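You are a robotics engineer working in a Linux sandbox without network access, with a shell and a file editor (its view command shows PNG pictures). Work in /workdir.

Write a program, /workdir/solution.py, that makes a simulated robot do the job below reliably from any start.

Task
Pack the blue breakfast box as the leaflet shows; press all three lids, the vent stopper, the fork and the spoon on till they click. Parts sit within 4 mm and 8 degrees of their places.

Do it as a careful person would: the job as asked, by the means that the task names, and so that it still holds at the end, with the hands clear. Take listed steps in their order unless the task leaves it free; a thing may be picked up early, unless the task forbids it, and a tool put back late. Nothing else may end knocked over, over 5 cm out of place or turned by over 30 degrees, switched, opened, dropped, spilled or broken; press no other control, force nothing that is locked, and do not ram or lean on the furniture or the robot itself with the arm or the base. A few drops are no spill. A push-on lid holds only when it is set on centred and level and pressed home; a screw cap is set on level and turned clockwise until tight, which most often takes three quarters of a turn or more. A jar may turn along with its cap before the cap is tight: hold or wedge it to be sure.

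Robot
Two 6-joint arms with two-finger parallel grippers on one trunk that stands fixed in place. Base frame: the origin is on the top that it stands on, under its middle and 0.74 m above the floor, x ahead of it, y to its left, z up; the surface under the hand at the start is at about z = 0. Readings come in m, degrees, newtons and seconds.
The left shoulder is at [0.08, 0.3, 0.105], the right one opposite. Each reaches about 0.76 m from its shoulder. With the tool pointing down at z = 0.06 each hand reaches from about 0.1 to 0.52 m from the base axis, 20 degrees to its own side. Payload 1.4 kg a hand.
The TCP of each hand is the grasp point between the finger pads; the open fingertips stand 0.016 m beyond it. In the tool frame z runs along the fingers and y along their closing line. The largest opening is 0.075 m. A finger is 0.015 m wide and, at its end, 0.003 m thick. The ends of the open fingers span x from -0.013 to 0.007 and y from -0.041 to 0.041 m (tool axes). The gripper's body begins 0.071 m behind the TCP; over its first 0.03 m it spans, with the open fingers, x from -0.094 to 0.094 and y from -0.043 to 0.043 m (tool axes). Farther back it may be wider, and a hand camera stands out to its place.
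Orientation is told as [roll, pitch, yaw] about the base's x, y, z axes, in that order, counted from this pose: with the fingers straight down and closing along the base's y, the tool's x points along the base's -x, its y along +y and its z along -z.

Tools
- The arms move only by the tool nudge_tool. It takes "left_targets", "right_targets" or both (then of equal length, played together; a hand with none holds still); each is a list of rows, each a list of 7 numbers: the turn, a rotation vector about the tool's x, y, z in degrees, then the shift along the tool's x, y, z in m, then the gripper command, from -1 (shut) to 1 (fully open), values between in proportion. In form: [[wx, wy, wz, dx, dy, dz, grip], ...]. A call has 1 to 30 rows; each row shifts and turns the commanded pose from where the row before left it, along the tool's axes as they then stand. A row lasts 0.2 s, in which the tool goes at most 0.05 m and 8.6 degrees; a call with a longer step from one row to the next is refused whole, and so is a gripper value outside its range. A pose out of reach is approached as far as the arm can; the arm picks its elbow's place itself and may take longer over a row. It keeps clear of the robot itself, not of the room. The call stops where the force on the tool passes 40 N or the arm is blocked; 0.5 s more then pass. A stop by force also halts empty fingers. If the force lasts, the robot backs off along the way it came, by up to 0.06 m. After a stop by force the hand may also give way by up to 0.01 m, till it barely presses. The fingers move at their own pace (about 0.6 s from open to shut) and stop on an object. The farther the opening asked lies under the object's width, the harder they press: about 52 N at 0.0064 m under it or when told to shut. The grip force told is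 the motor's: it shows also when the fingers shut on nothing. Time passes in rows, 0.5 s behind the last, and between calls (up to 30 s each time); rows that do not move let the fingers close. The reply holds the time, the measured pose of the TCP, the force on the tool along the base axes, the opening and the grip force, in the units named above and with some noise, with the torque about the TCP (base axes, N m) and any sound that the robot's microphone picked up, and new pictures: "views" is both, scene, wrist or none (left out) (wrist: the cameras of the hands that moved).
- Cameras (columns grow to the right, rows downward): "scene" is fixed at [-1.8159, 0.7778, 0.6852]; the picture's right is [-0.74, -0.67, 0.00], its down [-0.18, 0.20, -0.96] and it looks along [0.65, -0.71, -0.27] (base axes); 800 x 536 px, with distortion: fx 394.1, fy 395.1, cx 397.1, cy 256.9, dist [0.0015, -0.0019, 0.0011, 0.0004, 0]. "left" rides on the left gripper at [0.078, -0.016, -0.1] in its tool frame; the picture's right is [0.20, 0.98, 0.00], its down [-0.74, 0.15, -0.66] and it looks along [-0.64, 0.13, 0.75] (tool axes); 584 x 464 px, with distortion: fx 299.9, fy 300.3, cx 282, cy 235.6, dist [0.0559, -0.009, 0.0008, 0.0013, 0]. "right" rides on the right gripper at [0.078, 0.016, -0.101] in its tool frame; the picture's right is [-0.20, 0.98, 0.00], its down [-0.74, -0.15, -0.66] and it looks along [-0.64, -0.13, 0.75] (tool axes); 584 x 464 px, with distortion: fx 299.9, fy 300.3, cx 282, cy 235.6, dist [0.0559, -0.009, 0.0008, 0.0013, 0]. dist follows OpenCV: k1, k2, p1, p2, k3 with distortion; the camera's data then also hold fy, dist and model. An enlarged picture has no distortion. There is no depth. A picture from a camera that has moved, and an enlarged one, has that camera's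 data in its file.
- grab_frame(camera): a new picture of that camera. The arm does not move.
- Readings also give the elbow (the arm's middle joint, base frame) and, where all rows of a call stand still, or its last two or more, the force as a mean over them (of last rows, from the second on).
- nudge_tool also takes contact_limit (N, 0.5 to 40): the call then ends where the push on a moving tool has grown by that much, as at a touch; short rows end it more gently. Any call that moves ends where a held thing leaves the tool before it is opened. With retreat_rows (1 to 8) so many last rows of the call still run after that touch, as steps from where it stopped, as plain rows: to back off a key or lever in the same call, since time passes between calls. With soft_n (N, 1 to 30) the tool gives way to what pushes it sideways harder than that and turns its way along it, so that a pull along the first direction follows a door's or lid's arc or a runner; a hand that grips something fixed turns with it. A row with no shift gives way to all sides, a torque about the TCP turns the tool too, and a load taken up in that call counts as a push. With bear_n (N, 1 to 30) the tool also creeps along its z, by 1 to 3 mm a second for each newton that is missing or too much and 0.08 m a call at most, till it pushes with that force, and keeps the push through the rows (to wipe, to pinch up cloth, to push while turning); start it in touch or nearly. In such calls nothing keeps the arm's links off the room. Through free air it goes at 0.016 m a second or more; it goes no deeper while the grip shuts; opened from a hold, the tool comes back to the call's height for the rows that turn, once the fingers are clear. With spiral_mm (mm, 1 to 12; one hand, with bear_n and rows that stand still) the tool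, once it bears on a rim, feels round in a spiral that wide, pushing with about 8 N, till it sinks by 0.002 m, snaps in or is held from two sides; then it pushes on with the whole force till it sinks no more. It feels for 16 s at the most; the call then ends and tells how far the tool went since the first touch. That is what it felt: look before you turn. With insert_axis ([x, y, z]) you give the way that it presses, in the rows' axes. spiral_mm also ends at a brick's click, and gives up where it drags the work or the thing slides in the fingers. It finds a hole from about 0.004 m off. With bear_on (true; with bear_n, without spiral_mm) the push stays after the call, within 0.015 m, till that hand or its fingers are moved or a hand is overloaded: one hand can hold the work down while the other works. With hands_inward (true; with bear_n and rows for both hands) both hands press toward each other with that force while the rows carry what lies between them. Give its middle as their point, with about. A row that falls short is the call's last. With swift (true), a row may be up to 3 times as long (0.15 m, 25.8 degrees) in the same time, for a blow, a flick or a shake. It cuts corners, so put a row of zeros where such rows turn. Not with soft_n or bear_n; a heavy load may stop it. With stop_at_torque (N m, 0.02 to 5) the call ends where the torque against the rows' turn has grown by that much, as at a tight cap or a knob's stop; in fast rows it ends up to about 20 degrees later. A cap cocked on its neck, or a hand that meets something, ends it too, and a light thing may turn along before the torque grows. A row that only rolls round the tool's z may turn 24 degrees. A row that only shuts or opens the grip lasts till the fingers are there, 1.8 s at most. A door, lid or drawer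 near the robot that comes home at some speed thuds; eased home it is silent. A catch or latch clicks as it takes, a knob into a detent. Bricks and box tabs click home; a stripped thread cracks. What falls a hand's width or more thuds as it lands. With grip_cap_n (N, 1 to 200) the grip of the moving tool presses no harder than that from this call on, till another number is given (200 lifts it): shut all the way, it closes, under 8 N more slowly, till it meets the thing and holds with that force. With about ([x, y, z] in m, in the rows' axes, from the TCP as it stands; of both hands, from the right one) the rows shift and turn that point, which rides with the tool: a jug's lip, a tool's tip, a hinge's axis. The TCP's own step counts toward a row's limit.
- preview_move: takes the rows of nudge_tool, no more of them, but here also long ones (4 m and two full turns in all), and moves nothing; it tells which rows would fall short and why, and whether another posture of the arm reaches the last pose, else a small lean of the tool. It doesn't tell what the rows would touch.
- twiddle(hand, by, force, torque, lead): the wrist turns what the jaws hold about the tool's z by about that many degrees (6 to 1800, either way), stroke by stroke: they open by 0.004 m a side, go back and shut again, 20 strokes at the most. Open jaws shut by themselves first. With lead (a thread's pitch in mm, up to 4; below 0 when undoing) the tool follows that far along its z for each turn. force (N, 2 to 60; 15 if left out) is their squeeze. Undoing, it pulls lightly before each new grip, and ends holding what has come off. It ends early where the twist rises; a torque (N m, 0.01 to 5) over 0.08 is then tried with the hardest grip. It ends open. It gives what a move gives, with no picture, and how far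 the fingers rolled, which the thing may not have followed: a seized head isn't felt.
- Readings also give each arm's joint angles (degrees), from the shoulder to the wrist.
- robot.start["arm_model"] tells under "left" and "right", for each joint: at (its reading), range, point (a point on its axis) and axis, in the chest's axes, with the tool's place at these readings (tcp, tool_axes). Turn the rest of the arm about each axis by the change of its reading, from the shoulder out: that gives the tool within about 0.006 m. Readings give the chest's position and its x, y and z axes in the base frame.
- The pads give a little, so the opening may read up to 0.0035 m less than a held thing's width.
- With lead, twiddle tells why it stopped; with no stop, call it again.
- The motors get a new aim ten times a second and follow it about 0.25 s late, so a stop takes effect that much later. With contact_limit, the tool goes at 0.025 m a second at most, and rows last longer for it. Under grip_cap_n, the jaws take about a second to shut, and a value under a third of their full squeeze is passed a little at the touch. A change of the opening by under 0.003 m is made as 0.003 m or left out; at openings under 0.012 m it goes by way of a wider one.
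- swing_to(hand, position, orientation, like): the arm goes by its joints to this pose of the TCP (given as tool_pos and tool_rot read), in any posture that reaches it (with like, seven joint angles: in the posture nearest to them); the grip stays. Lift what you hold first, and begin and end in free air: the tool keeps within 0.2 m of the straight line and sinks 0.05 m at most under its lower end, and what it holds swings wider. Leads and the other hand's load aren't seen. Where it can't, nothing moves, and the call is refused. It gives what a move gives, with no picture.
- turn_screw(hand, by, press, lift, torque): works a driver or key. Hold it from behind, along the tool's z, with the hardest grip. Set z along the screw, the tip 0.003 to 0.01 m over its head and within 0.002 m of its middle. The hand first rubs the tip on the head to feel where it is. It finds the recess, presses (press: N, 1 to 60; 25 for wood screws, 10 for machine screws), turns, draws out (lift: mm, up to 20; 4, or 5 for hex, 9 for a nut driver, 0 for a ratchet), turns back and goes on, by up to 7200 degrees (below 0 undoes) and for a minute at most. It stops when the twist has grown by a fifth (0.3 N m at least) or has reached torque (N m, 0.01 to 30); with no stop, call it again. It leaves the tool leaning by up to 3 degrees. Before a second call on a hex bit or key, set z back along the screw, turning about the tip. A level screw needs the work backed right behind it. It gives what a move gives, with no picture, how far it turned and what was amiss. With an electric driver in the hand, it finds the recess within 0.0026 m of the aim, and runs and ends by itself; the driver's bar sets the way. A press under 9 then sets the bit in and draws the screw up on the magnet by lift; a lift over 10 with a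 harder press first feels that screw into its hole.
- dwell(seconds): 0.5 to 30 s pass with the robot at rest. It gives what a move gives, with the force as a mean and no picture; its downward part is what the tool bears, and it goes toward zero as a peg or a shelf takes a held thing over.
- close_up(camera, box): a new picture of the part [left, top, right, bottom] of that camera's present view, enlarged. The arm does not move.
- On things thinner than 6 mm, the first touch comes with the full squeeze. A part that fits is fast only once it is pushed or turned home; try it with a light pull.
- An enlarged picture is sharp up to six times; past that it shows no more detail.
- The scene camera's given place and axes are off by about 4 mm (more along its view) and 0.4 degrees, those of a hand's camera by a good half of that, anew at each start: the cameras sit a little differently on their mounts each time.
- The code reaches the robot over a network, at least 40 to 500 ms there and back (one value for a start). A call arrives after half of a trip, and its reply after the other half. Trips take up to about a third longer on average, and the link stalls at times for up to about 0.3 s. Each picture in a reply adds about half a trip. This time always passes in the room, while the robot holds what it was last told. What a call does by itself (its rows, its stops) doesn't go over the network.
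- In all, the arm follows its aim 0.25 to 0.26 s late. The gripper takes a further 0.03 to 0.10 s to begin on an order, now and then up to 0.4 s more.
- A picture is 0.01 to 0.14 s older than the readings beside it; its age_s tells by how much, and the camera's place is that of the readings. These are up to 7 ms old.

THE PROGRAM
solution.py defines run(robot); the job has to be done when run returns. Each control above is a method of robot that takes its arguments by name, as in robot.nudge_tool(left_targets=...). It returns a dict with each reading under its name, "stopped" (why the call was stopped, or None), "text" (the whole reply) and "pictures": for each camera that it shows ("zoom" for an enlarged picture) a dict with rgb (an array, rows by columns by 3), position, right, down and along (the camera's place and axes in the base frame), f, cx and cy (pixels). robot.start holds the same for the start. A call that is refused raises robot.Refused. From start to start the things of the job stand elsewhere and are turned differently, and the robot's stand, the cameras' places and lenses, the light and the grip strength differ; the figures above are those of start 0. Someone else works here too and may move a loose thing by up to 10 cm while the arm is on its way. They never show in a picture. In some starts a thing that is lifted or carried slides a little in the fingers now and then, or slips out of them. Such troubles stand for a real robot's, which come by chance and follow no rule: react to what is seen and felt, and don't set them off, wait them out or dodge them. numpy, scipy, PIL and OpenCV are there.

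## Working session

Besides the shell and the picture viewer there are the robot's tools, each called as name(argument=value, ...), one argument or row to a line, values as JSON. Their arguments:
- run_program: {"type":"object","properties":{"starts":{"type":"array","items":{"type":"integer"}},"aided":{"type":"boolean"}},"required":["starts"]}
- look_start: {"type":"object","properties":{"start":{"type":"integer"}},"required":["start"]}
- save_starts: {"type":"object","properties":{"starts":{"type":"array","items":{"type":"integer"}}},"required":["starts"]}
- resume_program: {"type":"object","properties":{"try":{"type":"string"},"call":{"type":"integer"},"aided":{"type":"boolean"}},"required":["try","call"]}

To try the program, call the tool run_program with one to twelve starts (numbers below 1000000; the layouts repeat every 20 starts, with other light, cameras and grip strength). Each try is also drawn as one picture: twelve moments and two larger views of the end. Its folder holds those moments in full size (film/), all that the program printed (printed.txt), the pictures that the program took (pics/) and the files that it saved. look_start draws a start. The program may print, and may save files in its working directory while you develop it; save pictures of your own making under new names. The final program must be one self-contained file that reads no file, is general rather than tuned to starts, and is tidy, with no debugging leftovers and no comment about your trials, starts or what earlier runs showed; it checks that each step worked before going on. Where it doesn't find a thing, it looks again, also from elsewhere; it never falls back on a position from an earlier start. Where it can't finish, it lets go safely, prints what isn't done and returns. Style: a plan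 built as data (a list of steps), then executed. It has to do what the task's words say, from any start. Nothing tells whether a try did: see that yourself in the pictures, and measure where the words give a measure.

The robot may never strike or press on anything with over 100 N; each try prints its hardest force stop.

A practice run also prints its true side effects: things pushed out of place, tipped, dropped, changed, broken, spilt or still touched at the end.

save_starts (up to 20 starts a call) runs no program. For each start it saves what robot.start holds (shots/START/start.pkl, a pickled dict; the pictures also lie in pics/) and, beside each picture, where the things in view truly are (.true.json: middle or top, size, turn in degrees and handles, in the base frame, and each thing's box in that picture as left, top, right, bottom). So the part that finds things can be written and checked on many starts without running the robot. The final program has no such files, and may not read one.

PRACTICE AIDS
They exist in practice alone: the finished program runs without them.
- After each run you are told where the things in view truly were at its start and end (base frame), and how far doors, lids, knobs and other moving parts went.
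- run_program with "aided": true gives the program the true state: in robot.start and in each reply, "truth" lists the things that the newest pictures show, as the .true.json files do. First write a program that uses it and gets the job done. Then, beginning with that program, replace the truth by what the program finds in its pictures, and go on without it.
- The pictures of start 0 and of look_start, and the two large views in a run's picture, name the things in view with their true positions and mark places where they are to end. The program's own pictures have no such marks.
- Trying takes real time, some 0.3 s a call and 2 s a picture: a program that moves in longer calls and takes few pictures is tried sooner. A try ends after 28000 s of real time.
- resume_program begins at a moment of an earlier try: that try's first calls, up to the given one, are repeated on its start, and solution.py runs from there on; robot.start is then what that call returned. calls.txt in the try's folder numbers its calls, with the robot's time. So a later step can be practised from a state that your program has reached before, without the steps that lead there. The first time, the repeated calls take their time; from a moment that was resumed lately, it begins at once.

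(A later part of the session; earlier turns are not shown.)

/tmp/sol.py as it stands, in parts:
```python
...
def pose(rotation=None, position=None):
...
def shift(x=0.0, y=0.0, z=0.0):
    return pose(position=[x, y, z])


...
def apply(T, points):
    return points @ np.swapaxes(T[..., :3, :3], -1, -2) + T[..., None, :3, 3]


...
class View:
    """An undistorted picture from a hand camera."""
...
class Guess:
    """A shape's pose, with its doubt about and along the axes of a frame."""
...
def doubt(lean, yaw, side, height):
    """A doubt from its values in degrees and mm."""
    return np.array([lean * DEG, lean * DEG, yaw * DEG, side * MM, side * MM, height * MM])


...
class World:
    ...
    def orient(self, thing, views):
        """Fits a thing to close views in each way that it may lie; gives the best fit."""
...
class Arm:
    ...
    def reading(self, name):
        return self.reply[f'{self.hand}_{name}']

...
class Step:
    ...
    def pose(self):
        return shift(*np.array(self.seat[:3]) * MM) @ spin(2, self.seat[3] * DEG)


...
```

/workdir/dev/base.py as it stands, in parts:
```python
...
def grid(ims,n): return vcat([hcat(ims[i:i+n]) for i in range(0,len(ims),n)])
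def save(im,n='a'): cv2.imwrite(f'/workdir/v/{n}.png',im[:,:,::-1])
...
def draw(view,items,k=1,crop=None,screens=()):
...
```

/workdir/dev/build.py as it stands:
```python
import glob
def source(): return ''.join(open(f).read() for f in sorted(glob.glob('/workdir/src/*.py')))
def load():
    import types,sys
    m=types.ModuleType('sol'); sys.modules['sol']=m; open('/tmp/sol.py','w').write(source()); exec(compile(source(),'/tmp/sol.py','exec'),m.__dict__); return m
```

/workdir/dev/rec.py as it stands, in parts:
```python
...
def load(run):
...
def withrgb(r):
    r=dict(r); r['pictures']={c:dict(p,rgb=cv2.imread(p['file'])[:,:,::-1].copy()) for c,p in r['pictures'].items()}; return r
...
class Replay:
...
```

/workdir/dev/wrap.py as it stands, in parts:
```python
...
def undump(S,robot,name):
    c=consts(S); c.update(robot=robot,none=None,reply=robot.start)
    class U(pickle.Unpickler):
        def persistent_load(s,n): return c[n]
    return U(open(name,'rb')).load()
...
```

```bash
cd /workdir; cat src/j_skills.py
```

```text
# -------------------------------------------------------------------- skills

SURVEY = np.radians([(8, 16, 83, 79, -33, 97), (7, -33, 125, 79, -36, 90), (-30, -24, 127, 75, -36, 87),
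                     (-86, -48, 129, 73, -40, 91), (-25, -45, 127, 69, 36, -98), (-14, 6, 80, 79, 39, -93),
                     (22, -6, 87, 80, 36, -85), (108, -47, 128, 66, 36, -100)])
PARK = np.radians([65, -3, 85, 84, 0, 0])
TIPS = shift(z=16 * MM)
FIRM = np.r_[np.array([0.5, 3, 0.5]) * DEG, np.array([2, 0.7, 1.5]) * MM]
SLID = np.r_[np.array([0.7, 10, 0.7]) * DEG, np.array([6, 0.7, 6]) * MM]


def note(*words):
    pass


def corners(shape, T):
    return apply(T, block(*zip(shape.low, shape.high)))


def stray(shape, T, seat):
    """How far a part at T is off its seat: the most that any of its corners is aside, and its height."""
    turned = inverse(seat) @ T
    off = corners(shape, turned) - corners(shape, np.eye(4)) if shape.radius > 0.035 else turned[None, :3, 3]
    return norm(off[:, :2]).max(), off[:, 2].mean()


class Packer:

    def __init__(self, robot):
        self.arms = [Arm(robot, hand) for hand in MIRROR]
        self.world = World(THINGS)

    def other(self, arm):
        return self.arms[arm is self.arms[0]]

    def obstacles(self, arm):
        return self.world.shapes(arm.held) + self.other(arm).shapes()

    def travel(self, arm, q, alone=True):
        """Moves an arm to a posture, as a rule after parking the other one."""
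        if arm.margin(q) < -10 * DEG:
            raise Setback('a pose is out of reach')
        if alone:
            self.park(self.other(arm))
        if np.abs(q - arm.q).max() > 1 * DEG:
            stopped = arm.follow(arm.route(q, self.obstacles(arm)))
            if stopped:
                arm.rise(HOVER / 2)
                raise Setback(stopped)
        if alone and norm(arm.tool[:3, 3] - arm.model.tool(q)[:3, 3]) > 25 * MM:
            raise Setback('the arm fell short')

    def park(self, arm):
        if np.abs(PARK * MIRROR[arm.hand] - arm.q).max() > 5 * DEG:
            self.travel(arm, PARK * MIRROR[arm.hand], alone=False)

    def survey(self):
        sets = []
        for arm in self.arms:
            sets.append([])
            for q in SURVEY * MIRROR[arm.hand]:
                arm.follow(np.linspace(arm.q, q, int(np.abs(q - arm.q).max() / 0.1) + 2)[1:])
                sets[-1].append(arm.look())
        calibrate(sets)
        self.world.fixtures = [(POLE, self.arms[0].model.foot)] + [
            (FOOT, arm.model.foot @ shift(*arm.model.chain.base[:2])) for arm in self.arms]
        self.world.survey(sum(sets, []))

    def vantages(self, arm, point, slant, distance, avoid=(), demerit=None):
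        """Up to three postures from which the arm's camera sees the point at about this slant and distance, best first."""
        q, cameras = arm.stances
        away = cameras[:, :3, 3] - point
        local = -np.einsum('nji,nj->ni', cameras[:, :3, :3], away)
        aside = norm((local[:, :2] / local[:, 2:].clip(1e-3) - [0, -0.42]) / [0.3, 0.17])
        cost = (aside ** 4 + ((np.arccos(unit(away)[:, 2]) - slant) / (12 * DEG)) ** 2
                + (3 * np.log(norm(away) / distance)) ** 2 + 0.5 * np.abs(q - arm.q).max(1))
        other = self.other(arm).shapes() + list(avoid)
        cost += 12 * ramp(cdist(cameras[:, :3, 3], [apply(T, shape.middle)[0] for shape, T in other]).min(1), 0.28, 0.15)
        best = np.argsort(cost)[:200 if demerit else 60]
        room = np.minimum(gaps(arm.skin(q[best], OPEN), self.world.shapes(), 0.05) + 0.03,
                          gaps(arm.skin(q[best], OPEN), other, 0.08, table=False))
        found = []
        for _, i in sorted((cost[i] + 40 * (0.08 - gap) + (demerit(cameras[i, :3, 3]) if demerit else 0), i)
                           for i, gap in zip(best, room) if gap > 0.05):
            if len(found) < 3 and all(norm(away[i] - away[j]) > 0.1 for j in found):
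                found.append(i)
        return list(q[found])

    def guess(self, thing, slack=3.0):
        tilted = lean_of(thing.pose) > 2 * DEG and not thing.parent
        return Guess(thing.kind.shape, self.world.tint(thing), thing.pose, doubt(4 if tilted else 0.3, slack, slack, 1))

    def accept(self, thing, guess):
        """Takes a measured pose over if the fit was good."""
        note('sight', thing.name, twist(shift(*-thing.middle) @ guess.pose @ inverse(thing.pose) @ shift(*thing.middle)), guess)
        good = merit(guess) > 0.3 and (guess.match > 0.55 or guess.shape.radius < 0.1)
        if good and thing.kind.shape.radius > 0.1:
            self.world.move(thing, guess.pose)
        elif good:
            thing.pose = guess.pose
        return good

    def sight(self, thing, views, slacks=(3, 10)):
        """Measures a thing near where it should be, farther out if it fits badly there; tells whether it is there."""
        guesses = []
        for slack in slacks:
            if not guesses or guesses[-1].match < 0.92:
                guesses.append(self.guess(thing, slack))
                fit(views, guesses[-1:], self.world.screens(thing), min(slack + 2, thing.kind.reach) * MM)
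        return self.accept(thing, max(guesses, key=lambda guess: merit(guess) + 0.03 * (guess is guesses[0])))

    def examine(self, thing):
        """Looks at a part closely from several sides, to tell how it lies; tells whether it is there."""
        arm = min((arm for arm in self.arms if not arm.held), key=lambda arm: norm(arm.model.chain.base - thing.middle))
        arm.opening, views, screens = OPEN, [], self.world.screens(thing)

        def demerit(eye):
            hidden = any(shape.hides(apply(inverse(T), eye)[0], apply(inverse(T), thing.middle), 5 * MM)[0] for shape, T in screens)
            return 10 * hidden + sum(8 * (unit(eye - thing.middle) @ unit(v.eye - thing.middle)) ** 6 for v in views)

        for _ in range(3):
            for q in self.vantages(arm, thing.middle, 45 * DEG, 0.22, demerit=demerit)[:1]:
                self.travel(arm, q)
                views.append(arm.look(corners(thing.kind.shape, thing.pose)))
        guess = self.world.orient(thing, views)
        if merit(guess) > 0.35:
            thing.pose, thing.doubtful = guess.pose, False
        return not thing.doubtful

    def find(self, thing):
        """Looks for a thing that is not where it was, from more and more places."""
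        note('find', thing.name)
        views, refuted = [], []
        last = np.r_[(0.3, 0) if thing.pose is None else thing.middle[:2], 0.02]
        arms = sorted((arm for arm in self.arms if not arm.held), key=lambda arm: norm(arm.model.chain.base - last))
        rounds = [(arms[0], last)] + [(arm, None) for arm in arms] + [
            (arm, np.array([x, y * MIRROR[arm.hand][0], 0.02])) for arm in arms for x, y in product((0.15, 0.4), (0.05, 0.45))]
        for arm, point in rounds:
            arm.opening = OPEN
            for q in SURVEY * MIRROR[arm.hand] if point is None else self.vantages(arm, point, 20 * DEG, 0.3):
                self.travel(arm, q)
                views.append(arm.look())
                before = [(t, t.pose) for t in self.world.family(thing)]
                while len(views) > 1 and self.world.search([thing], views, refuted):
                    note('found', thing.pose[:3, 3] * 1000, lean_of(thing.pose) / DEG)
                    thing.doubtful = len(before) == 1 and bool(thing.kind.grips[UPRIGHT])
                    if not thing.doubtful or self.examine(thing):
                        thing.lost = False
                        return
                    refuted.append(thing.middle)
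                    thing.pose = before[0][1]
        raise DeadEnd(f'the {thing.name} is not to be seen')

    def allows(self, arm, T):
        """Asks the robot about a tool pose that is close to its own body."""
        if min(berth(arm, T)) > 0.2:
            return True
        self.park(self.other(arm))
        return arm.allows(T)

    def plan(self, thing, goals, rise, failed, direct=True):
        planner = Planner(self.world, self.arms, thing, goals, rise)
        for carry in failed:
            planner.avoid(carry)
        carry = planner.choose(self.allows, direct)
        note('carry', thing.name, carry and (carry.arm.hand, round(carry.cost, 1), 'relay' * carry.relay, *(int(np.arccos(-(T @ carry.hold)[2, 2]) / DEG + 0.5) for T in (carry.start, carry.seat))))
        return carry

    def pick(self, carry, thing):
        """Closes in on a part, sighting it on the way, and grips it."""
        arm, box = carry.arm, self.world['box']
        marks = [thing.parent.base] if thing.parent else [thing]
        if not thing.parent and self.world.over_box(thing) and not self.world['box lid'].parent:
            marks.insert(0, box)
        arm.opening, thing.pose = OPEN, carry.start
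        top = max(apply(t.pose, t.kind.shape.corners)[:, 2].max() for t in [thing] + marks)
        clear = top - (thing.pose @ carry.hold @ TIPS)[2, 3] + 10 * MM
        hover = max(HOVER * ramp((thing.pose @ carry.hold)[2, 0], -0.8, -0.4), clear + 15 * MM)
        self.travel(arm, arm.model.joints(arm.above(thing.pose @ carry.hold, hover)))
        for low in (False, True):
            view = arm.look()
            for mark in marks:
                if not self.sight(mark, [view]):
                    arm.rise(HOVER * low)
                    mark.lost = True
                    raise Setback(f'the {mark.name} is not where it was')
            arm.opening = arm.roomiest(thing.pose @ carry.hold, carry.width, self.world.shapes(thing))
            if not low:
                arm.plumb(shift(z=clear) @ thing.pose @ carry.hold, 8 * MM)
        left = arm.lower(thing.pose @ carry.hold, clear - 6 * MM)
        note('down', left * 1000, twist(inverse(thing.pose @ carry.hold) @ arm.tool))
        if left > 4 * MM:
            arm.rise(HOVER)
            raise Setback(f'the fingers did not get round the {thing.name}')
        for _ in range(2):
            arm.grip(thing.kind.shut * MM, grip_cap_n=thing.kind.squeeze)
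        if not arm.grips(thing.kind, carry.width):
            arm.grip(max(arm.reading('width') + 5 * MM, carry.width + 2 * PLAY))
            arm.rise(HOVER)
            thing.lost = True
            raise Setback(f'the {thing.name} is not in the hand')
        arm.held, arm.in_hand, arm.gripped, thing.parent = thing, inverse(carry.hold), carry.width, None
        arm.in_hand[[0, 2], 3] = (inverse(arm.tool) @ thing.pose)[[0, 2], 3]

    def let_go(self, arm, rise):
        thing, arm.held = arm.held, None
        thing.pose = arm.tool @ arm.in_hand
        arm.grip(arm.roomiest(arm.tool, arm.gripped, self.world.shapes(thing)))
        arm.rise(rise)

    def post_watcher(self, arm, T):
        """Puts the other hand's camera where it sees the held part from a new side, with the tool at T."""
        watcher, shape = self.other(arm), arm.held.kind.shape
        points = apply(T @ arm.in_hand, shape.points[::1 + len(shape.points) // 60])
        middle, hand = points.mean(0), hand_shapes(T, arm.gripped) + [(BRACKET, T)]
        own = unit((T @ arm.model.mount)[:3, 3] - middle)

        def demerit(eye):
            hidden = np.any([part.hides(apply(inverse(at), eye)[0], apply(inverse(at), points), 3 * MM * (part is PALM)) for part, at in hand], axis=0)
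            return 8 * hidden.mean() + 4 * (unit(eye - middle) @ own).clip(0) ** 4

        for q in self.vantages(watcher, middle, (40 if shape is BOX_LID else 55) * DEG, 0.38, arm.shapes(arm.model.joints(T)), demerit)[:1]:
            watcher.opening = OPEN
            self.travel(watcher, q, alone=False)
            return watcher

    def watch(self, watcher, mark, *others):
        """The watcher's view, set right by a mark whose pose is known; None if the mark does not show."""
        holder = self.other(watcher)
        view = watcher.look(np.vstack([corners(t.kind.shape, t.pose) for t in (mark, *others)]))
        view.load = [(shape, T) for shape, T in holder.shapes() if shape is not holder.held.kind.shape]
        guess, before = self.guess(mark, 0.1), view.camera
        guess.doubt /= 5
        fit([view], [guess], self.world.screens(mark), 15 * MM, [view])
        note('watcher', mark.name, twist(shift(*-mark.middle) @ view.camera @ inverse(before) @ shift(*mark.middle)), guess)
        return view if guess.match > 0.55 and merit(guess) > 0.4 else None

    def peek(self, arm, base, watcher):
        """Draws the held part away for a moment; gives the pose of what it hid, as seen from the watcher."""
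        q = arm.q
        self.travel(arm, arm.lifted(q, 0.7), alone=False)
        view = watcher and self.watch(watcher, base)
        base.lost = not view
        if base.lost:
            raise Setback(f'the {base.name} is not where it was')
        self.travel(arm, q, alone=False)
        return inverse(view.camera) @ base.pose

    def measure_held(self, arm, views, others, free):
        """Fits the held part, along with other guesses; a part that is not free is taken to be in the hand as it was."""
        thing, tool = arm.held, views[0].tool
        screens = [(shape, T) for shape, T in self.world.screens(thing) if all(shape is not g.shape for g in others)]
        held = Guess(thing.kind.shape, self.world.tint(thing), tool @ arm.in_hand, FIRM if free else FIRM / 5, tool)
        fit(views, others + [held], screens, (5 if free else 3) * MM, views[1:])
        note('held', thing.name, twist(inverse(tool) @ held.pose @ inverse(arm.in_hand)), held)
        if free and held.match < 0.85:
            slides = [Guess(held.shape, held.colour, tool @ shift(z=z * MM) @ spin(1, angle * DEG) @ arm.in_hand, SLID, tool)
                      for z, angle in product((3, 10), (-10, 0, 10))]
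            for slid in slides:
                fit(views, [slid], screens + [(g.shape, g.pose) for g in others], 6 * MM)
            held = max([held] + slides, key=lambda guess: merit(guess) + 0.1 * (guess is held))
            note('slid?', twist(inverse(tool) @ held.pose @ inverse(arm.in_hand)), held)
        if merit(held) > 0.35:
            thing.pose, arm.in_hand = held.pose, inverse(tool) @ held.pose

    def line_up(self, arm, parent, watcher, hidden, free):
        """Measures the held part and what it goes to, with both cameras; tells whether that is still there.

        hidden is the pose from peek, if the part hides what it goes to.
        """
        thing, base, views = arm.held, parent.base, [arm.look()]
        if hidden is None:
            self.sight(base, views)
            views += filter(None, [watcher and self.watch(watcher, base, thing)])
            fixed = self.guess(base)
            self.measure_held(arm, views, [fixed], free)
            base.lost = not self.accept(base, fixed)
        else:
            self.measure_held(arm, views, [], free)
            views += filter(None, [self.watch(watcher, thing)])
            if len(views) > 1:
                self.measure_held(arm, views, [], False)
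                self.world.move(base, views[1].camera @ hidden)
        if free and parent is not base and not base.lost:
            self.sight(parent, views, [1])
            note('onto', ('truth', parent, parent.pose, self.world['box']))
        note('at', ('truth', thing, thing.pose, self.world['box']))
        return not base.lost

    def put(self, carry, step):
        """Brings the held part over its seat, lowers it, presses it home if it clicks, and lets go; tells whether it went in."""
        arm, thing, parent = carry.arm, carry.arm.held, self.world[step.into]
        clear, meet, seat = step.clear * MM, step.meet * MM, inverse(parent.pose) @ carry.seat

        def above(height=0):
            return shift(z=height) @ parent.pose @ seat @ inverse(arm.in_hand)

        def look(free):
            if not self.line_up(arm, parent, watcher, hidden, free):
                arm.rise(clear + 30 * MM - arm.height_over(above()))
                raise Setback(f'the {parent.base.name} is not where it was')

        self.travel(arm, arm.model.joints(above(clear + 15 * MM)))
        watcher = self.post_watcher(arm, above(meet))
        arm.snapped = False
        for _ in range(3):
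            hidden = self.peek(arm, parent, watcher) if thing.kind.shape is BOX_LID else None
            look(True)
            arm.lower(above(meet + 9 * MM), clear - meet - 6 * MM)
            look(meet > 0)
            arm.lower(above(), meet + 6 * MM, meet + 3 * MM)
            self.line_up(arm, parent, watcher, hidden, False)
            parent.base.lost = False
            aside, high = stray(thing.kind.shape, thing.pose, parent.pose @ seat)
            note('down', aside * 1000, high * 1000, arm.height_over(above()) * 1000)
            if step.clicks and not arm.snapped and aside < 2.5 * MM and high < meet + 2.5 * MM:
                arm.press()
                note('pressed', arm.snapped, twist(inverse(above()) @ arm.tool))
            if arm.snapped if step.clicks else aside < 4 * MM and high < 3.5 * MM:
                self.let_go(arm, clear + 10 * MM)
                thing.parent, thing.seat = parent, step.pose if parent is parent.base else parent.seat @ step.pose
                return True
            arm.rise(clear + 15 * MM - high)
        return False

    def set_down(self, carry):
        arm, thing = carry.arm, carry.arm.held
        self.travel(arm, arm.model.joints(arm.above(carry.seat @ inverse(arm.in_hand), HOVER * 0.75)))
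        arm.lower(carry.seat @ inverse(arm.in_hand), 5 * MM)
        self.let_go(arm, HOVER)
        thing.pose, thing.doubtful = carry.seat, lean_of(carry.start) > 30 * DEG

    def inspect(self, thing):
        """Looks down on a part that was put in; gives the seat nearest to it."""
        base = thing.base
        arm = min(self.arms, key=lambda arm: norm(arm.tool[:3, 3] - thing.middle))
        self.park(self.other(arm))
        arm.opening = OPEN
        for q in self.vantages(arm, thing.middle, 5 * DEG, 0.23):
            self.travel(arm, q)
            views = [arm.look()]
            if not self.sight(base, views):
                continue
            if base is thing:
                return thing.pose
            seat = min(alike(thing.kind, base.pose @ thing.seat), key=lambda T: norm(rotvec(inverse(T) @ thing.pose)))
            thing.pose = shift(*(thing.pose - seat)[:2, 3]) @ seat
            if self.sight(thing, views):
                note('seated', twist(inverse(seat) @ thing.pose), ('truth', thing, thing.pose, self.world['box']))
                return seat
        thing.lost, thing.parent = True, None
        raise Setback(f'the {thing.name} is not in its place')

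    def adjust(self, thing, seat, failed):
        """Takes a part that is a little off its seat and shifts it there."""
        carry = self.plan(thing, alike(thing.kind, seat), HOVER, failed)
        if not carry:
            raise DeadEnd(f'there is no room to take the {thing.name}')
        arm, parent = carry.arm, thing.parent
        offset = inverse(thing.pose) @ seat
        offset = shift(*offset[:2, 3]) @ spin(2, yaw_of(offset) * bool(thing.kind.period))
        offset = inverse(carry.start) @ thing.pose @ offset @ inverse(thing.pose) @ carry.start
        self.pick(carry, thing)
        goal = thing.pose @ offset @ inverse(arm.in_hand)
        arm.rise(4 * MM)
        arm.lower(goal, 2.5 * MM)
        self.let_go(arm, HOVER)
        thing.parent = parent

    def in_place(self, step, failed):
        """Whether a part that was put in is where it belongs; if not, it is shifted there."""
        thing = self.world[step.part]
        seat = self.inspect(thing)
        off = twist(inverse(seat) @ thing.pose)
        good = norm(off[3:5]) < step.play * MM and abs(off[2]) * bool(thing.kind.period) < 4 * DEG
        if not good and step.play < 3:
            self.adjust(thing, seat, failed)
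        elif not good:
            thing.parent = None
        return good

    def do(self, step):
        """Carries out a step, trying again after setbacks."""
        thing, parent = self.world[step.part], self.world[step.into]
        failed, refused = [], False
        for _ in range(16):
            carry = None
            try:
                for other in self.world.things.values():
                    if other.lost:
                        self.find(other)
                if thing.parent:
                    if self.in_place(step, failed):
                        return
                    continue
                held = any(arm.held for arm in self.arms)
                if thing.doubtful and not held and not self.examine(thing):
                    thing.lost = True
                    continue
                goals, rise = alike(thing.kind, parent.pose @ step.pose), (step.clear + 15) * MM
                carry = refused and held and self.plan(thing, goals, rise, failed, False) or self.plan(thing, goals, rise, failed)
                if not carry:
                    raise DeadEnd(f'no hand can take the {thing.name} to its place')
                if not held:
                    self.pick(carry, thing)
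                    carry.arm.rise(HOVER)
                if carry.relay:
                    self.set_down(carry)
                    thing.doubtful |= refused
                refused = not carry.relay and not self.put(carry, step)
            except Setback as setback:
                note('setback', setback)
                if carry and not thing.lost and not carry.arm.held:
                    failed.append(carry)
        raise DeadEnd(f'the {thing.name} does not go into its place')

    def finish(self):
        """Lays down what a hand still holds, and takes the hands away."""
        for arm in sorted(self.arms, key=lambda arm: not arm.held):
            try:
                if arm.held:
                    carry = self.plan(arm.held, arm.held.pose[None], HOVER, [], False)
                    if carry:
                        self.set_down(carry)
                    else:
                        arm.lower(shift(z=-arm.height_over(np.eye(4))) @ arm.tool)
                        self.let_go(arm, HOVER)
                self.park(arm)
            except Setback as setback:
                print(f'The {arm.hand} arm could not be put away: {setback}.')
```

```bash
cd /workdir; cat src/k_plan.py; cat dev/wrap.py dev/final.py dev/stub.py; cat lg py
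```

```text
# ---------------------------------------------------------------------- plan

@dataclass
class Step:
    """Seats a part in another; the seat is x, y, z in mm and a turn in degrees.

    clear, meet: how far above its seat it is clear of everything, and first meets what takes it, in mm.
    play: how far aside it may be seen afterwards, in mm.
    """
    part: str
    into: str
    seat: tuple
    clear: float
    meet: float
    play: float
    clicks: bool = False

    @property
    def pose(self):
        return shift(*np.array(self.seat[:3]) * MM) @ spin(2, self.seat[3] * DEG)


THINGS = [
    ('leaflet', 'leaflet', 'white'), ('one board', 'board', 'grey'), ('other board', 'board', 'grey'),
    ('box', 'box', 'blue'), ('box lid', 'box lid', 'pale'),
    ('long divider', 'long divider', 'pale'), ('short divider', 'short divider', 'pale'),
    ('first sandwich', 'sandwich', 'toast'), ('second sandwich', 'sandwich', 'toast'),
    ('red pot', 'pot', 'red'), ('red pot lid', 'pot lid', 'red'),
    ('green pot', 'pot', 'green'), ('green pot lid', 'pot lid', 'green'),
    ('stopper', 'stopper', 'orange'), ('fork', 'fork', 'orange'), ('spoon', 'spoon', 'orange'),
]

PLAN = [
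    Step('long divider', 'box', (20.1, 0, 4, 0), 52, 50, 3.5),
    Step('short divider', 'box', (57.5, 0, 4, 90), 52, 50, 3.5),
    Step('red pot', 'box', (58, -30.5, 4, 0), 52, 0, 2.9),
    Step('green pot', 'box', (58, 30.5, 4, 0), 52, 0, 2.9),
    Step('red pot lid', 'red pot', (0, 0, 28, 0), 25, 8, 2.3, clicks=True),
    Step('green pot lid', 'green pot', (0, 0, 28, 0), 25, 8, 2.3, clicks=True),
    Step('first sandwich', 'box', (-37.5, -27, 5, 0), 51, 0, 2.5),
    Step('second sandwich', 'box', (-37.5, 27, 5, 0), 51, 0, 2.5),
    Step('box lid', 'box', (0, 0, 48.3, 0), 15, 9, 5, clicks=True),
    Step('stopper', 'box lid', (74, 0, 6, 0), 25, 5, 5, clicks=True),
    Step('fork', 'box lid', (0, -43, 15, 0), 20, 7, 5, clicks=True),
    Step('spoon', 'box lid', (0, 43, 15, 0), 20, 7, 5, clicks=True),
]


def run(robot):
    packer, left = Packer(robot), list(PLAN)
    try:
        packer.survey()
        while left:
            packer.do(left[0])
            left.pop(0)
    except DeadEnd as reason:
        print(f'Stopped, as {reason}. Not done:', ', '.join(step.part for step in left))
    packer.finish()
"""Runs the built program with a log."""
import os; os.environ['OMP_NUM_THREADS']=os.environ['OPENBLAS_NUM_THREADS']='1'
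import sys,time,traceback,pickle,numpy as np,cv2
cv2.setNumThreads(1)
import build,rec
np.set_printoptions(precision=1,suppress=True,linewidth=200)
NAMES={'box':'breakfast box','first sandwich':'sandwich','second sandwich':'sandwich','red pot':'red dip pot','green pot':'green dip pot','stopper':'vent stopper'}
def consts(S):
    out={n:v for n,v in vars(S).items() if isinstance(v,S.Shape)}; out.update({'K'+n:k for n,k in S.KINDS.items()}); return out
def dump(S,packer,robot,name):
    ids={id(v):n for n,v in consts(S).items()}; ids[id(robot)]='robot'
    class P(pickle.Pickler):
        def persistent_id(s,o):
            if isinstance(o,S.View): return 'none'
            if isinstance(o,dict) and 'pictures' in o: return 'reply'
            return ids.get(id(o))
    P(open(name,'wb')).dump(packer)
def undump(S,robot,name):
    c=consts(S); c.update(robot=robot,none=None,reply=robot.start)
    class U(pickle.Unpickler):
        def persistent_load(s,n): return c[n]
    return U(open(name,'rb')).load()
def hook(S,robot,f,states=True):
    U=np.r_[[S.DEG]*3,[S.MM]*3]
    def fmt(w):
        if isinstance(w,S.Guess): return 'm%.2f s%.0f'%(w.match,w.seen*1000)
        if isinstance(w,np.ndarray) and w.shape==(6,): return '['+' '.join('%.1f'%x for x in w/U)+']'
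        if isinstance(w,float): return '%.3g'%w
        if isinstance(w,tuple) and w and w[0]=='truth': return versus(*w[1:])
        return str(w)
    def true(thing,T):
        c=[t for t in robot.truth or [] if t['name'].endswith(NAMES.get(thing.name,thing.name))]
        return min(c,key=lambda t:S.norm(np.array(t['centre'])-T[:3,3])) if c else None
    def versus(thing,T,box):
        M=T@S.shift(*thing.kind.shape.middle); e=S.inverse(box.pose)@M; per=thing.kind.period
        out='est(%.1f %.1f %.1f %.1f)'%(*e[:3,3]*1000,S.wrap(S.yaw_of(e),per/1.999)/S.DEG if per else 0)
        a,b=true(thing,M),true(box,box.pose)
        if a and b:
            y=b['yaw']*S.DEG; y+=np.pi*(abs(S.wrap(y-S.yaw_of(box.pose)))>2)
            p=S.apply(S.inverse(S.shift(*b['centre'])@S.shift(z=-0.028)@S.spin(2,y)),np.array(a['centre']))[0]*1000
            out+=' true(%.1f %.1f %.1f %.0f t%.0f)'%(*p,S.wrap(a['yaw']-b['yaw'],90) if per else 0,a['tilt'])
        return out
    def note(*w): print('#%d/%d'%(robot.n,robot.npic),*map(fmt,w),file=f,flush=True)
    S.note=note; send=S.Arm.send
    def logged(arm,rows,**o):
        r=send(arm,rows,**o); R=arm.reply; extra={k:v for k,v in R.items() if k not in('text','pictures','stopped','t','truth','stops so far') and not k.startswith(('left_','right_','chest','stopped in')) and 'joints allow' not in k and 'head pan' not in k}
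        print('   .%d %s n%d'%(robot.n,arm.hand[0],len(rows)),' '.join('%s=%s'%(k[:4],v) for k,v in o.items() if k not in('touching','insert_axis')),np.array(arm.reading('tool_pos'))*1000,'F',np.array(arm.reading('ft_force')).round(),'w%.1f g%.0f'%(arm.reading('width')*1000,arm.reading('gripper_force')),(r or '').replace('stopped in ','').replace('the force on the tool ','')[:70],str(extra or '')[:300],file=f,flush=True)
        return r
    S.Arm.send=logged
    do=S.Packer.do
    def saved(packer,step):
        note('STEP',step.part)
        if states: dump(S,(packer,S.PLAN.index(step)),robot,'state_%d.pkl'%robot.n)
        return do(packer,step)
    S.Packer.do=saved
def run(robot):
    S=build.load(); open('source.py','w').write(build.source()); robot=rec.Rec(robot); f=open('log.txt','w'); hook(S,robot,f)
    try:
        if robot.start['t']>1:
            packer,i=undump(S,robot,open('/workdir/dev/resume.txt').read().strip())
            S.PLAN[:]=S.PLAN[i:i+int(os.environ.get('NSTEP',open('/workdir/dev/nstep.txt').read()))]; packer.survey=lambda:None
            S.Packer.__new__=staticmethod(lambda *a:packer); S.Packer.__init__=lambda *a:None; S.Packer.survey=lambda s:None; del packer.survey
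        S.run(robot)
    except Exception: traceback.print_exc(file=f); f.flush(); print(traceback.format_exc()[-300:])
"""Writes the standalone program (no notes)."""
import re,sys,ast,build
s=build.source()
s=s.replace("def note(*words):\n    pass\n\n\n","")
s=''.join(l for l in s.splitlines(True) if not re.match(r'\s*note\(',l) and '# dev' not in l)
assert 'note' not in s
ast.parse(s)
open(sys.argv[1] if len(sys.argv)>1 else '/workdir/solution.py','w').write(s)
print(len(s.splitlines()),'lines')
import sys; sys.path.insert(0,'/workdir/dev')
from wrap import run
#!/bin/bash
# lg run from to [width] : log lines whose call number lies in the range
awk -v a=${2:-0} -v b=${3:-99999} '{s=$1; gsub(/[#.]/,"",s); split(s,n,"/"); if (s !~ /^[0-9]/ || (n[1]+0>=a && n[1]+0<=b)) print}' /workdir/runs/$1/log.txt | sed -E 's/  +/ /g; s/\[ /[/g; s/-0\.0/0/g; s/\.0\b//g; s/([0-9])\. /\1 /g; s/([0-9])\.\]/\1]/g' | cut -c1-${4:-200}
#!/bin/bash
cd /workdir/dev; PYTHONPATH=$PYTHONPATH:/workdir/dev exec python "$@"
```

```bash
cd /workdir; ./lg 021_start1 | grep -v '^ *\.' | cut -c1-220; cat dev/ov.py dev/sh.py dev/base.py; ls runs/021_start1 runs/021_start1/pics | head -80
```

```text
#0/0 STEP green pot
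#6/3 orient green pot 5.57 m0.14 s937 90 m0.50 s621 180 m0.12 s592
#6/3 carry green pot ('right', np.float64(12.7), 'relay', 42, 50)
#11/4 sight green pot [-0.3 0.1 0.6 -1.4 7.1 0.5] m0.90 s157
#13/5 sight green pot [1.2 -0.1 0.3 0.3 0.4 -0.7] m0.88 s195
#15/5 down 0.579 [0.1 -0.2 -0.3 -1 -1 0.5]
#31/8 orient green pot 0.00487 m0.91 s936 90 m0.28 s499 179 m0.93 s549
#32/8 allows right [174 25.8 29.7] None
#32/8 carry green pot ('right', np.float64(19.5), 'relay', 46, 45)
#34/9 sight green pot [1.5 -0.8 0 0.5 -1.9 0.1] m1.00 s136
#36/10 sight green pot [-1 1 0 0.1 0.1 -0.1] m0.97 s141
#38/10 down 0.252 [-0.2 -0.1 -0.1 0.1 -0.3 -0.2]
#55/13 orient green pot 0.000736 m0.10 s955 90 m0.70 s483 163 m0.18 s487
#58/13 allows right [171.9 35.9 30.4] None
#58/13 carry green pot ('right', np.float64(10.7), 'relay', 45, 45)
#60/14 sight green pot [0.5 -0.2 0.9 1.6 5 0.2] m0.93 s207
#62/15 sight green pot [0.1 0 -0.2 1.5 -0.3 -0.7] m0.78 s239
#64/15 down 1.84 [0 -0.1 0.2 -1.6 -0.5 -1]
#80/18 orient green pot 0.00233 m0.89 s946 90 m0.29 s479 179 m0.88 s532
#80/18 carry green pot ('right', np.float64(2.2), '', 10, 10)
#83/19 sight green pot [0 0 0 0.2 1 -0.3] m1.00 s158
#85/20 sight green pot [0 0 0.2 0.3 0.6 -0.4] m0.97 s192
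#87/20 down -1.35 [-0.2 -0.1 0.3 1.8 -0.3 1]
#94/21 sight box [-0.1 0 -0.2 0.3 4.3 -0.2] m1.00 s200
#95/22 watcher box [-0.2 -0.2 0 1.2 5.2 -0.3] m1.00 s256
#95/22 held green pot [0 0 0 0.2 -0.1 0.2] m0.96 s312
#95/22 sight box [0 0 0 0.7 -0.4 -0.7] m1.00 s451
#95/22 at est(63.5 29.5 90.1 0) true(63.9 29 89 0 t0)
#98/23 sight box [0 0 -0.2 2.8 0.3 0.6] m0.82 s268
#99/24 watcher box [-0.2 -0.2 -0.2 4.9 5.1 -0.4] m1.00 s243
#99/24 held green pot [0 -0.1 0 0 0 0.1] m0.83 s167
#99/24 sight box [0 0 0 -0.4 0.3 0.3] m0.91 s511
#99/24 at est(60.1 29.5 30.4 0) true(59.8 29.5 30 0 t1)
#103/25 sight box [0 0.1 0.1 -1.2 0.4 -0.1] m0.79 s264
#104/26 watcher box [-0.2 -0.1 -0.1 3.4 5.9 -0.2] m1.00 s235
#104/26 held green pot [0 0.2 0 0 0 0] m0.93 s130
#104/26 sight box [0 0 0 0.2 0 0] m0.90 s502
#104/26 at est(58.9 31.8 22 0) true(58.6 31.4 22 0 t1)
#104/26 down 1.66 0.143 0.144
#109/27 sight box [0 0 0.1 -0.3 -2 0.2] m1.00 s308
#109/27 sight green pot [0 0 0.1 0 0.6 0.2] m1.00 s104
#109/27 seated [0 0 0.1 1.3 -0.4 0.2] est(58.4 31.8 22.1 0) true(58.6 31.4 22 0 t0)
"""ov.py run state size pic... : overlays (cropped) the result of the last fit that used each picture"""
from rp import *
run,state,size=sys.argv[1],int(sys.argv[2]),int(sys.argv[3]); pics=[int(a) for a in sys.argv[4:]]
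robot,packer,i=replay(run,state,None,open('/tmp/ov.log','w'))
fit0=S.fit; last={}; look0=S.Arm.look
def look(a,*x):
    v=look0(a,*x); v.n=robot.npic; return v
S.Arm.look=look
def fit_(views,guesses,screens=(),reach=0.01,loose=(),hand=True):
    fit0(views,guesses,screens,reach,loose,hand); g=guesses[0 if os.environ.get("BIG") else -1]
    for v in views:
        if v.n in pics and not (g.doubt[1]>9*DEG) and (v.n not in last or (g.shape.radius>=last[v.n][0] if os.environ.get("BIG") else g.shape.radius<=last[v.n][0])):
            crop=apply(g.pose@shift(*g.shape.middle),(g.shape.corners-g.shape.middle)*1.5)
            last[v.n]=(g.shape.radius,draw(v,[(x.shape,x.pose) for x in guesses],size,crop,v.hand()+list(screens)),g.match)
    if robot.npic>max(pics)+1: raise rec.End('')
S.fit=fit_
go(packer,i)
print({n:round(x[2],2) for n,x in last.items()}); save(grid([x[1] for x in last.values()],1500//size))
"""sh.py run n1 n2 ... : shows the program's pictures (numbers as in the log, from 1)"""
import sys,glob,cv2,numpy as np
run=sys.argv[1]; fs=sorted(glob.glob(f'/workdir/runs/{run}/pics/*zoom.png'),key=lambda f:int(f.split('/')[-1].split('_')[0]))
import rec,pickle
fs=fs[int('zoom' in pickle.load(open(f'/workdir/runs/{run}/calls.pkl','rb'))['pictures']):]
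ims=[]
for a in sys.argv[2:]:
    im=cv2.imread(fs[int(a)-1]); im=cv2.resize(im,(584,464),interpolation=cv2.INTER_AREA); cv2.putText(im,a,(8,24),0,0.8,(0,255,255),2); ims.append(im)
c=3 if len(ims)>4 else 2
while len(ims)%c: ims.append(ims[0]*0)
out=np.vstack([np.hstack(ims[i:i+c]) for i in range(0,len(ims),c)])
if out.shape[1]>1500: out=cv2.resize(out,None,fx=1500/out.shape[1],fy=1500/out.shape[1],interpolation=cv2.INTER_AREA)
cv2.imwrite('/workdir/v/a.png',out)
import os; os.environ['OMP_NUM_THREADS']=os.environ['OPENBLAS_NUM_THREADS']='1'
import sys,pickle,time,glob,json
import numpy as np,cv2
cv2.setNumThreads(1)
import build,rec; S=build.load()
from sol import *
np.set_printoptions(precision=2,suppress=True,linewidth=200)
SURV=(0,1,2,3,4,5,6,8,9,10,13,15); HANDS=('left','right'); U6=np.r_[[DEG]*3,[MM]*3]
def hcat(ims):
    H=max(i.shape[0] for i in ims); return np.hstack([np.pad(i,((0,H-i.shape[0]),(0,4),(0,0))) for i in ims])
def vcat(ims):
    W=max(i.shape[1] for i in ims); return np.vstack([np.pad(i,((0,4),(0,W-i.shape[1]),(0,0))) for i in ims])
def grid(ims,n): return vcat([hcat(ims[i:i+n]) for i in range(0,len(ims),n)])
def save(im,n='a'): cv2.imwrite(f'/workdir/v/{n}.png',im[:,:,::-1])
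def survey(s,redo=False):
    run=f'/workdir/runs/008_start{s}'; st,calls=rec.load(run); M={h:Model(st,h) for h in HANDS}
    V=[View(M[k['camera']],M[k['camera']].chain.solve(read_pose(p[2],k['camera'])),0.075,rec.withrgb(r)['pictures']['zoom']) for p,(n,k,r) in zip(calls,calls[1:]) if n=='close_up']
    if redo or not os.path.exists(run+'/cal.pkl'):
        t=time.time(); cnt=calibrate([V[:8],V[8:]]); print(s,cnt,'%.1fs'%(time.time()-t))
        pickle.dump(([(m.errors,m.wood) for m in M.values()],[v.camera for v in V]),open(run+'/cal.pkl','wb'))
    E,C=pickle.load(open(run+'/cal.pkl','rb'))
    for m,(e,w) in zip(M.values(),E): m.set(e); m.wood=w
    for v,c in zip(V,C): v.place(c)
    return M,V
def truth(s):
    out={}
    for f in glob.glob(f'/workdir/shots/{s}/pics/*.true.json'):
        for t in json.load(open(f))['things']: out[(t['name'],tuple(t['centre']))]=t
    return list(out.values())
def draw(view,items,k=1,crop=None,screens=()):
    im=view.rgb; x0=y0=0
    if crop is not None:
        p=view.pixels(crop); x0,y0=np.clip(p.min(0)-8,0,view.size-10).astype(int); x1,y1=np.clip(p.max(0)+8,10,view.size).astype(int); im=im[y0:max(y1,y0+9),x0:max(x1,x0+9)]
        if k>20: k=k/max(im.shape[:2])
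    im=cv2.resize(im,None,fx=k,fy=k,interpolation=cv2.INTER_CUBIC)
    for sh,T in items:
        i,o,outer=sh.edges(apply(inverse(T),view.eye)[0]); P=apply(T,sh.points[i]); ok=view.shows(P,list(screens))
        for p,u in zip((view.pixels(P[ok])-[x0,y0]+0.5)*k-0.5,outer[ok]): cv2.circle(im,(int(p[0]*8),int(p[1]*8)),7,(0,255,255) if u else (255,0,255),-1,cv2.LINE_AA,3)
    return im
def survey_of(run):
    run='/workdir/runs/'+run; st,calls=rec.load(run); M={h:Model(st,h) for h in HANDS}; calls=calls[:34]
    V=[View(M[k['camera']],M[k['camera']].chain.solve(read_pose(p[2],k['camera'])),0.075,rec.withrgb(r)['pictures']['zoom']) for p,(n,k,r) in zip(calls,calls[1:]) if n=='close_up'][:16]
    if not os.path.exists(run+'/cal.pkl'):
        calibrate([V[:8],V[8:]]); pickle.dump(([(m.errors,m.wood) for m in M.values()],[v.camera for v in V]),open(run+'/cal.pkl','wb'))
    E,C=pickle.load(open(run+'/cal.pkl','rb'))
    for m,(e,w) in zip(M.values(),E): m.set(e); m.wood=w
    for v,c in zip(V,C): v.place(c)
    W=World(THINGS); W.fixtures=[(POLE,M['left'].foot)]+[(FOOT,m.foot@shift(*m.chain.base[:2])) for m in M.values()]
    return W,V
runs/021_start1:
calls.pkl
calls.txt
film
film.png
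log.txt
pics
printed.txt
solution.py
source.py
state_0.pkl

runs/021_start1/pics:
151_zoom.json
151_zoom.png
153_zoom.json
153_zoom.png
155_zoom.json
155_zoom.png
158_zoom.json
158_zoom.png
164_zoom.json
164_zoom.png
166_zoom.json
166_zoom.png
182_zoom.json
182_zoom.png
185_zoom.json
185_zoom.png
187_zoom.json
187_zoom.png
191_zoom.json
191_zoom.png
193_zoom.json
193_zoom.png
210_zoom.json
210_zoom.png
212_zoom.json
212_zoom.png
214_zoom.json
214_zoom.png
220_zoom.json
220_zoom.png
222_zoom.json
222_zoom.png
237_zoom.json
237_zoom.png
240_zoom.json
240_zoom.png
242_zoom.json
242_zoom.png
245_zoom.json
245_zoom.png
247_zoom.json
247_zoom.png
257_zoom.json
257_zoom.png
258_zoom.json
258_zoom.png
262_zoom.json
262_zoom.png
263_zoom.json
263_zoom.png
267_zoom.json
267_zoom.png
268_zoom.json
268_zoom.png
273_zoom.json
273_zoom.png
```

```bash
cd /workdir; cat dev/rp.py dev/rec.py; ./py sh.py 021_start1 1 2 3 6 7 8
```

```text
"""Replays a run from one of its saved states."""
from base import *
import wrap as W_
def replay(run,state,stop,out=sys.stdout):
    run='/workdir/runs/'+run; robot=rec.Replay(run,stop); robot.n=state; robot.npic=sum(1 for c in robot.calls[:state] if isinstance(c[2],dict) and c[2].get('pictures'))
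    robot.start=next(c[2] for c in robot.calls[:state][::-1] if c[0]=='nudge_tool')
    W_.hook(S,robot,out,False); packer,i=W_.undump(S,robot,f'{run}/state_{state}.pkl')
    robot.arms=packer.arms
    return robot,packer,i
def go(packer,i):
    try:
        for step in PLAN[i:]: packer.do(step)
    except (rec.End,DeadEnd) as e: print('end',e)
"""Records the robot's replies so that a try can be replayed offline."""
import pickle,glob,cv2,numpy as np
def strip(r):
    r=dict(r); r['pictures']={c:{k:v for k,v in p.items() if k!='rgb'} for c,p in r.get('pictures',{}).items()}; return r
class Rec:
    def __init__(s,robot):
        s._r=robot; s.Refused=robot.Refused; s.start=robot.start; s.f=open('calls.pkl','wb'); pickle.dump(strip(robot.start),s.f); s.n=0; s.npic=0; s.truth=None
    def __getattr__(s,name):
        def call(**k):
            s.n+=1
            try: r=getattr(s._r,name)(**k)
            except s.Refused as e:
                pickle.dump((name,k,str(e)),s.f); s.f.flush(); raise
            if r.get('pictures'): s.npic+=1; s.truth=r.get('truth')
            pickle.dump((name,k,strip(r)),s.f); s.f.flush(); return r
        return call
def load(run):
    out=[]
    with open(run+'/calls.pkl','rb') as f:
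        try:
            while True: out.append(pickle.load(f))
        except (EOFError,pickle.UnpicklingError): pass
    files=sorted(glob.glob(run+'/pics/*_zoom.png'),key=lambda f:int(f.split('/')[-1].split('_')[0])); i=int('zoom' in out[0]['pictures'])
    for name,k,r in out[1:]:
        if isinstance(r,dict) and 'zoom' in r['pictures']:
            r['pictures']['zoom']['file']=files[i] if i<len(files) else None; i+=1
    return out[0],out[1:]
def withrgb(r):
    r=dict(r); r['pictures']={c:dict(p,rgb=cv2.imread(p['file'])[:,:,::-1].copy()) for c,p in r['pictures'].items()}; return r
class End(BaseException): pass
class Replay:
    class Refused(Exception): pass
    def __init__(s,run,stop=None):
        s.start,s.calls=load(run); s.n=0; s.npic=0; s.stop=stop; s.truth=None; s.arms=[]
    def __getattr__(s,name):
        def call(**k):
            if s.n>=len(s.calls) or (s.stop and s.n>=s.stop): raise End()
            if name=='nudge_tool' and s.calls[s.n][0]!=name: return withrgb(dict(next(c[2] for c in s.calls[:s.n][::-1] if c[0]==name),stopped=None))
            while name=='close_up' and s.calls[s.n][0]=='nudge_tool':
                for a in s.arms: a.reply=s.calls[s.n][2]
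                s.n+=1
            if name=='nudge_tool':
                for a in s.arms: a.reply=s.calls[s.n][2]
            nm,kk,r=s.calls[s.n]; s.n+=1
            if nm!=name: raise End(f'call {s.n}: {name} but recorded {nm}')
            if isinstance(r,str): raise s.Refused(r)
            if r.get('pictures'): s.npic+=1; s.truth=r.get('truth')
            return withrgb(r)
        return call
```

View /workdir/v/a.png

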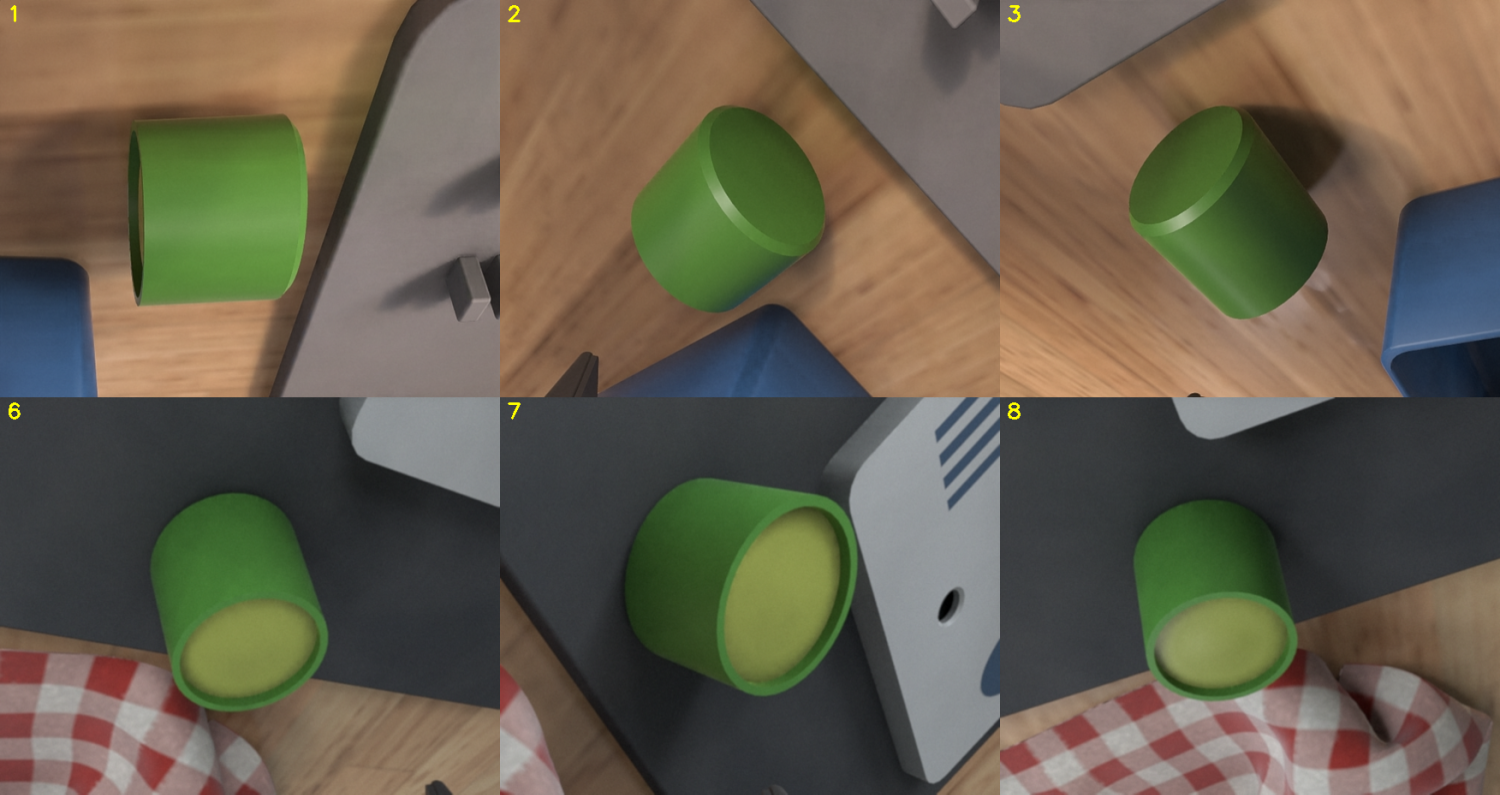

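```bash
cd /workdir; cat > dev/t7.py <<'EOF'
from rp import *
def views_of(run,statefile,pics):
    run='/workdir/runs/'+run; st,calls=rec.load(run); robot=rec.Replay(run)
    packer,i=W_.undump(S,robot,f'{run}/{statefile}'); out=[]; n=0; last={}
    for name,k,r in calls:
        if name=='nudge_tool' and isinstance(r,dict): last=r
        if name=='close_up':
            n+=1
            if n in pics:
                a=[a for a in packer.arms if a.hand==k['camera']][0]; a.reply=last
                out.append(View(a.model,a.q,a.reading('width'),rec.withrgb(r)['pictures']['zoom']))
    return packer,out
if __name__=='__main__':
    S.note=lambda *w:print(*[('m%.2f s%.0f'%(x.match,x.seen*1000) if isinstance(x,Guess) else x) for x in w])
    packer,V=views_of('021_start1','state_0.pkl',(1,2,3)); W=packer.world; t=W['green pot']
    g=W.orient(t,V); print(g.pose)
    ims=[draw(v,[(POT,g.pose)],480,apply(g.pose@shift(*POT.middle),(POT.corners-POT.middle)*1.4)) for v in V]
    g2=Guess(POT,'green',g.pose,doubt(8,10,20,6)); fit(V,[g2],[],8*MM,V[1:]); print(g2.match,g2.pose)
    ims+=[draw(v,[(POT,g2.pose)],480,apply(g.pose@shift(*POT.middle),(POT.corners-POT.middle)*1.4)) for v in V]
    save(grid(ims,3))
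EOF
./py t7.py
```

```text
orient green pot 5.571178514906045 m0.14 s937 89.9970009691642 m0.50 s621 179.99607952691505 m0.12 s592
[[-0.   1.  -0.   0.2]
 [-0.  -0.  -1.   0.2]
 [-1.  -0.   0.   0. ]
 [ 0.   0.   0.   1. ]]
0.8436655172997515 [[-0.   1.  -0.   0.2]
 [-0.  -0.  -1.   0.2]
 [-1.  -0.   0.   0. ]
 [ 0.   0.   0.   1. ]]
```

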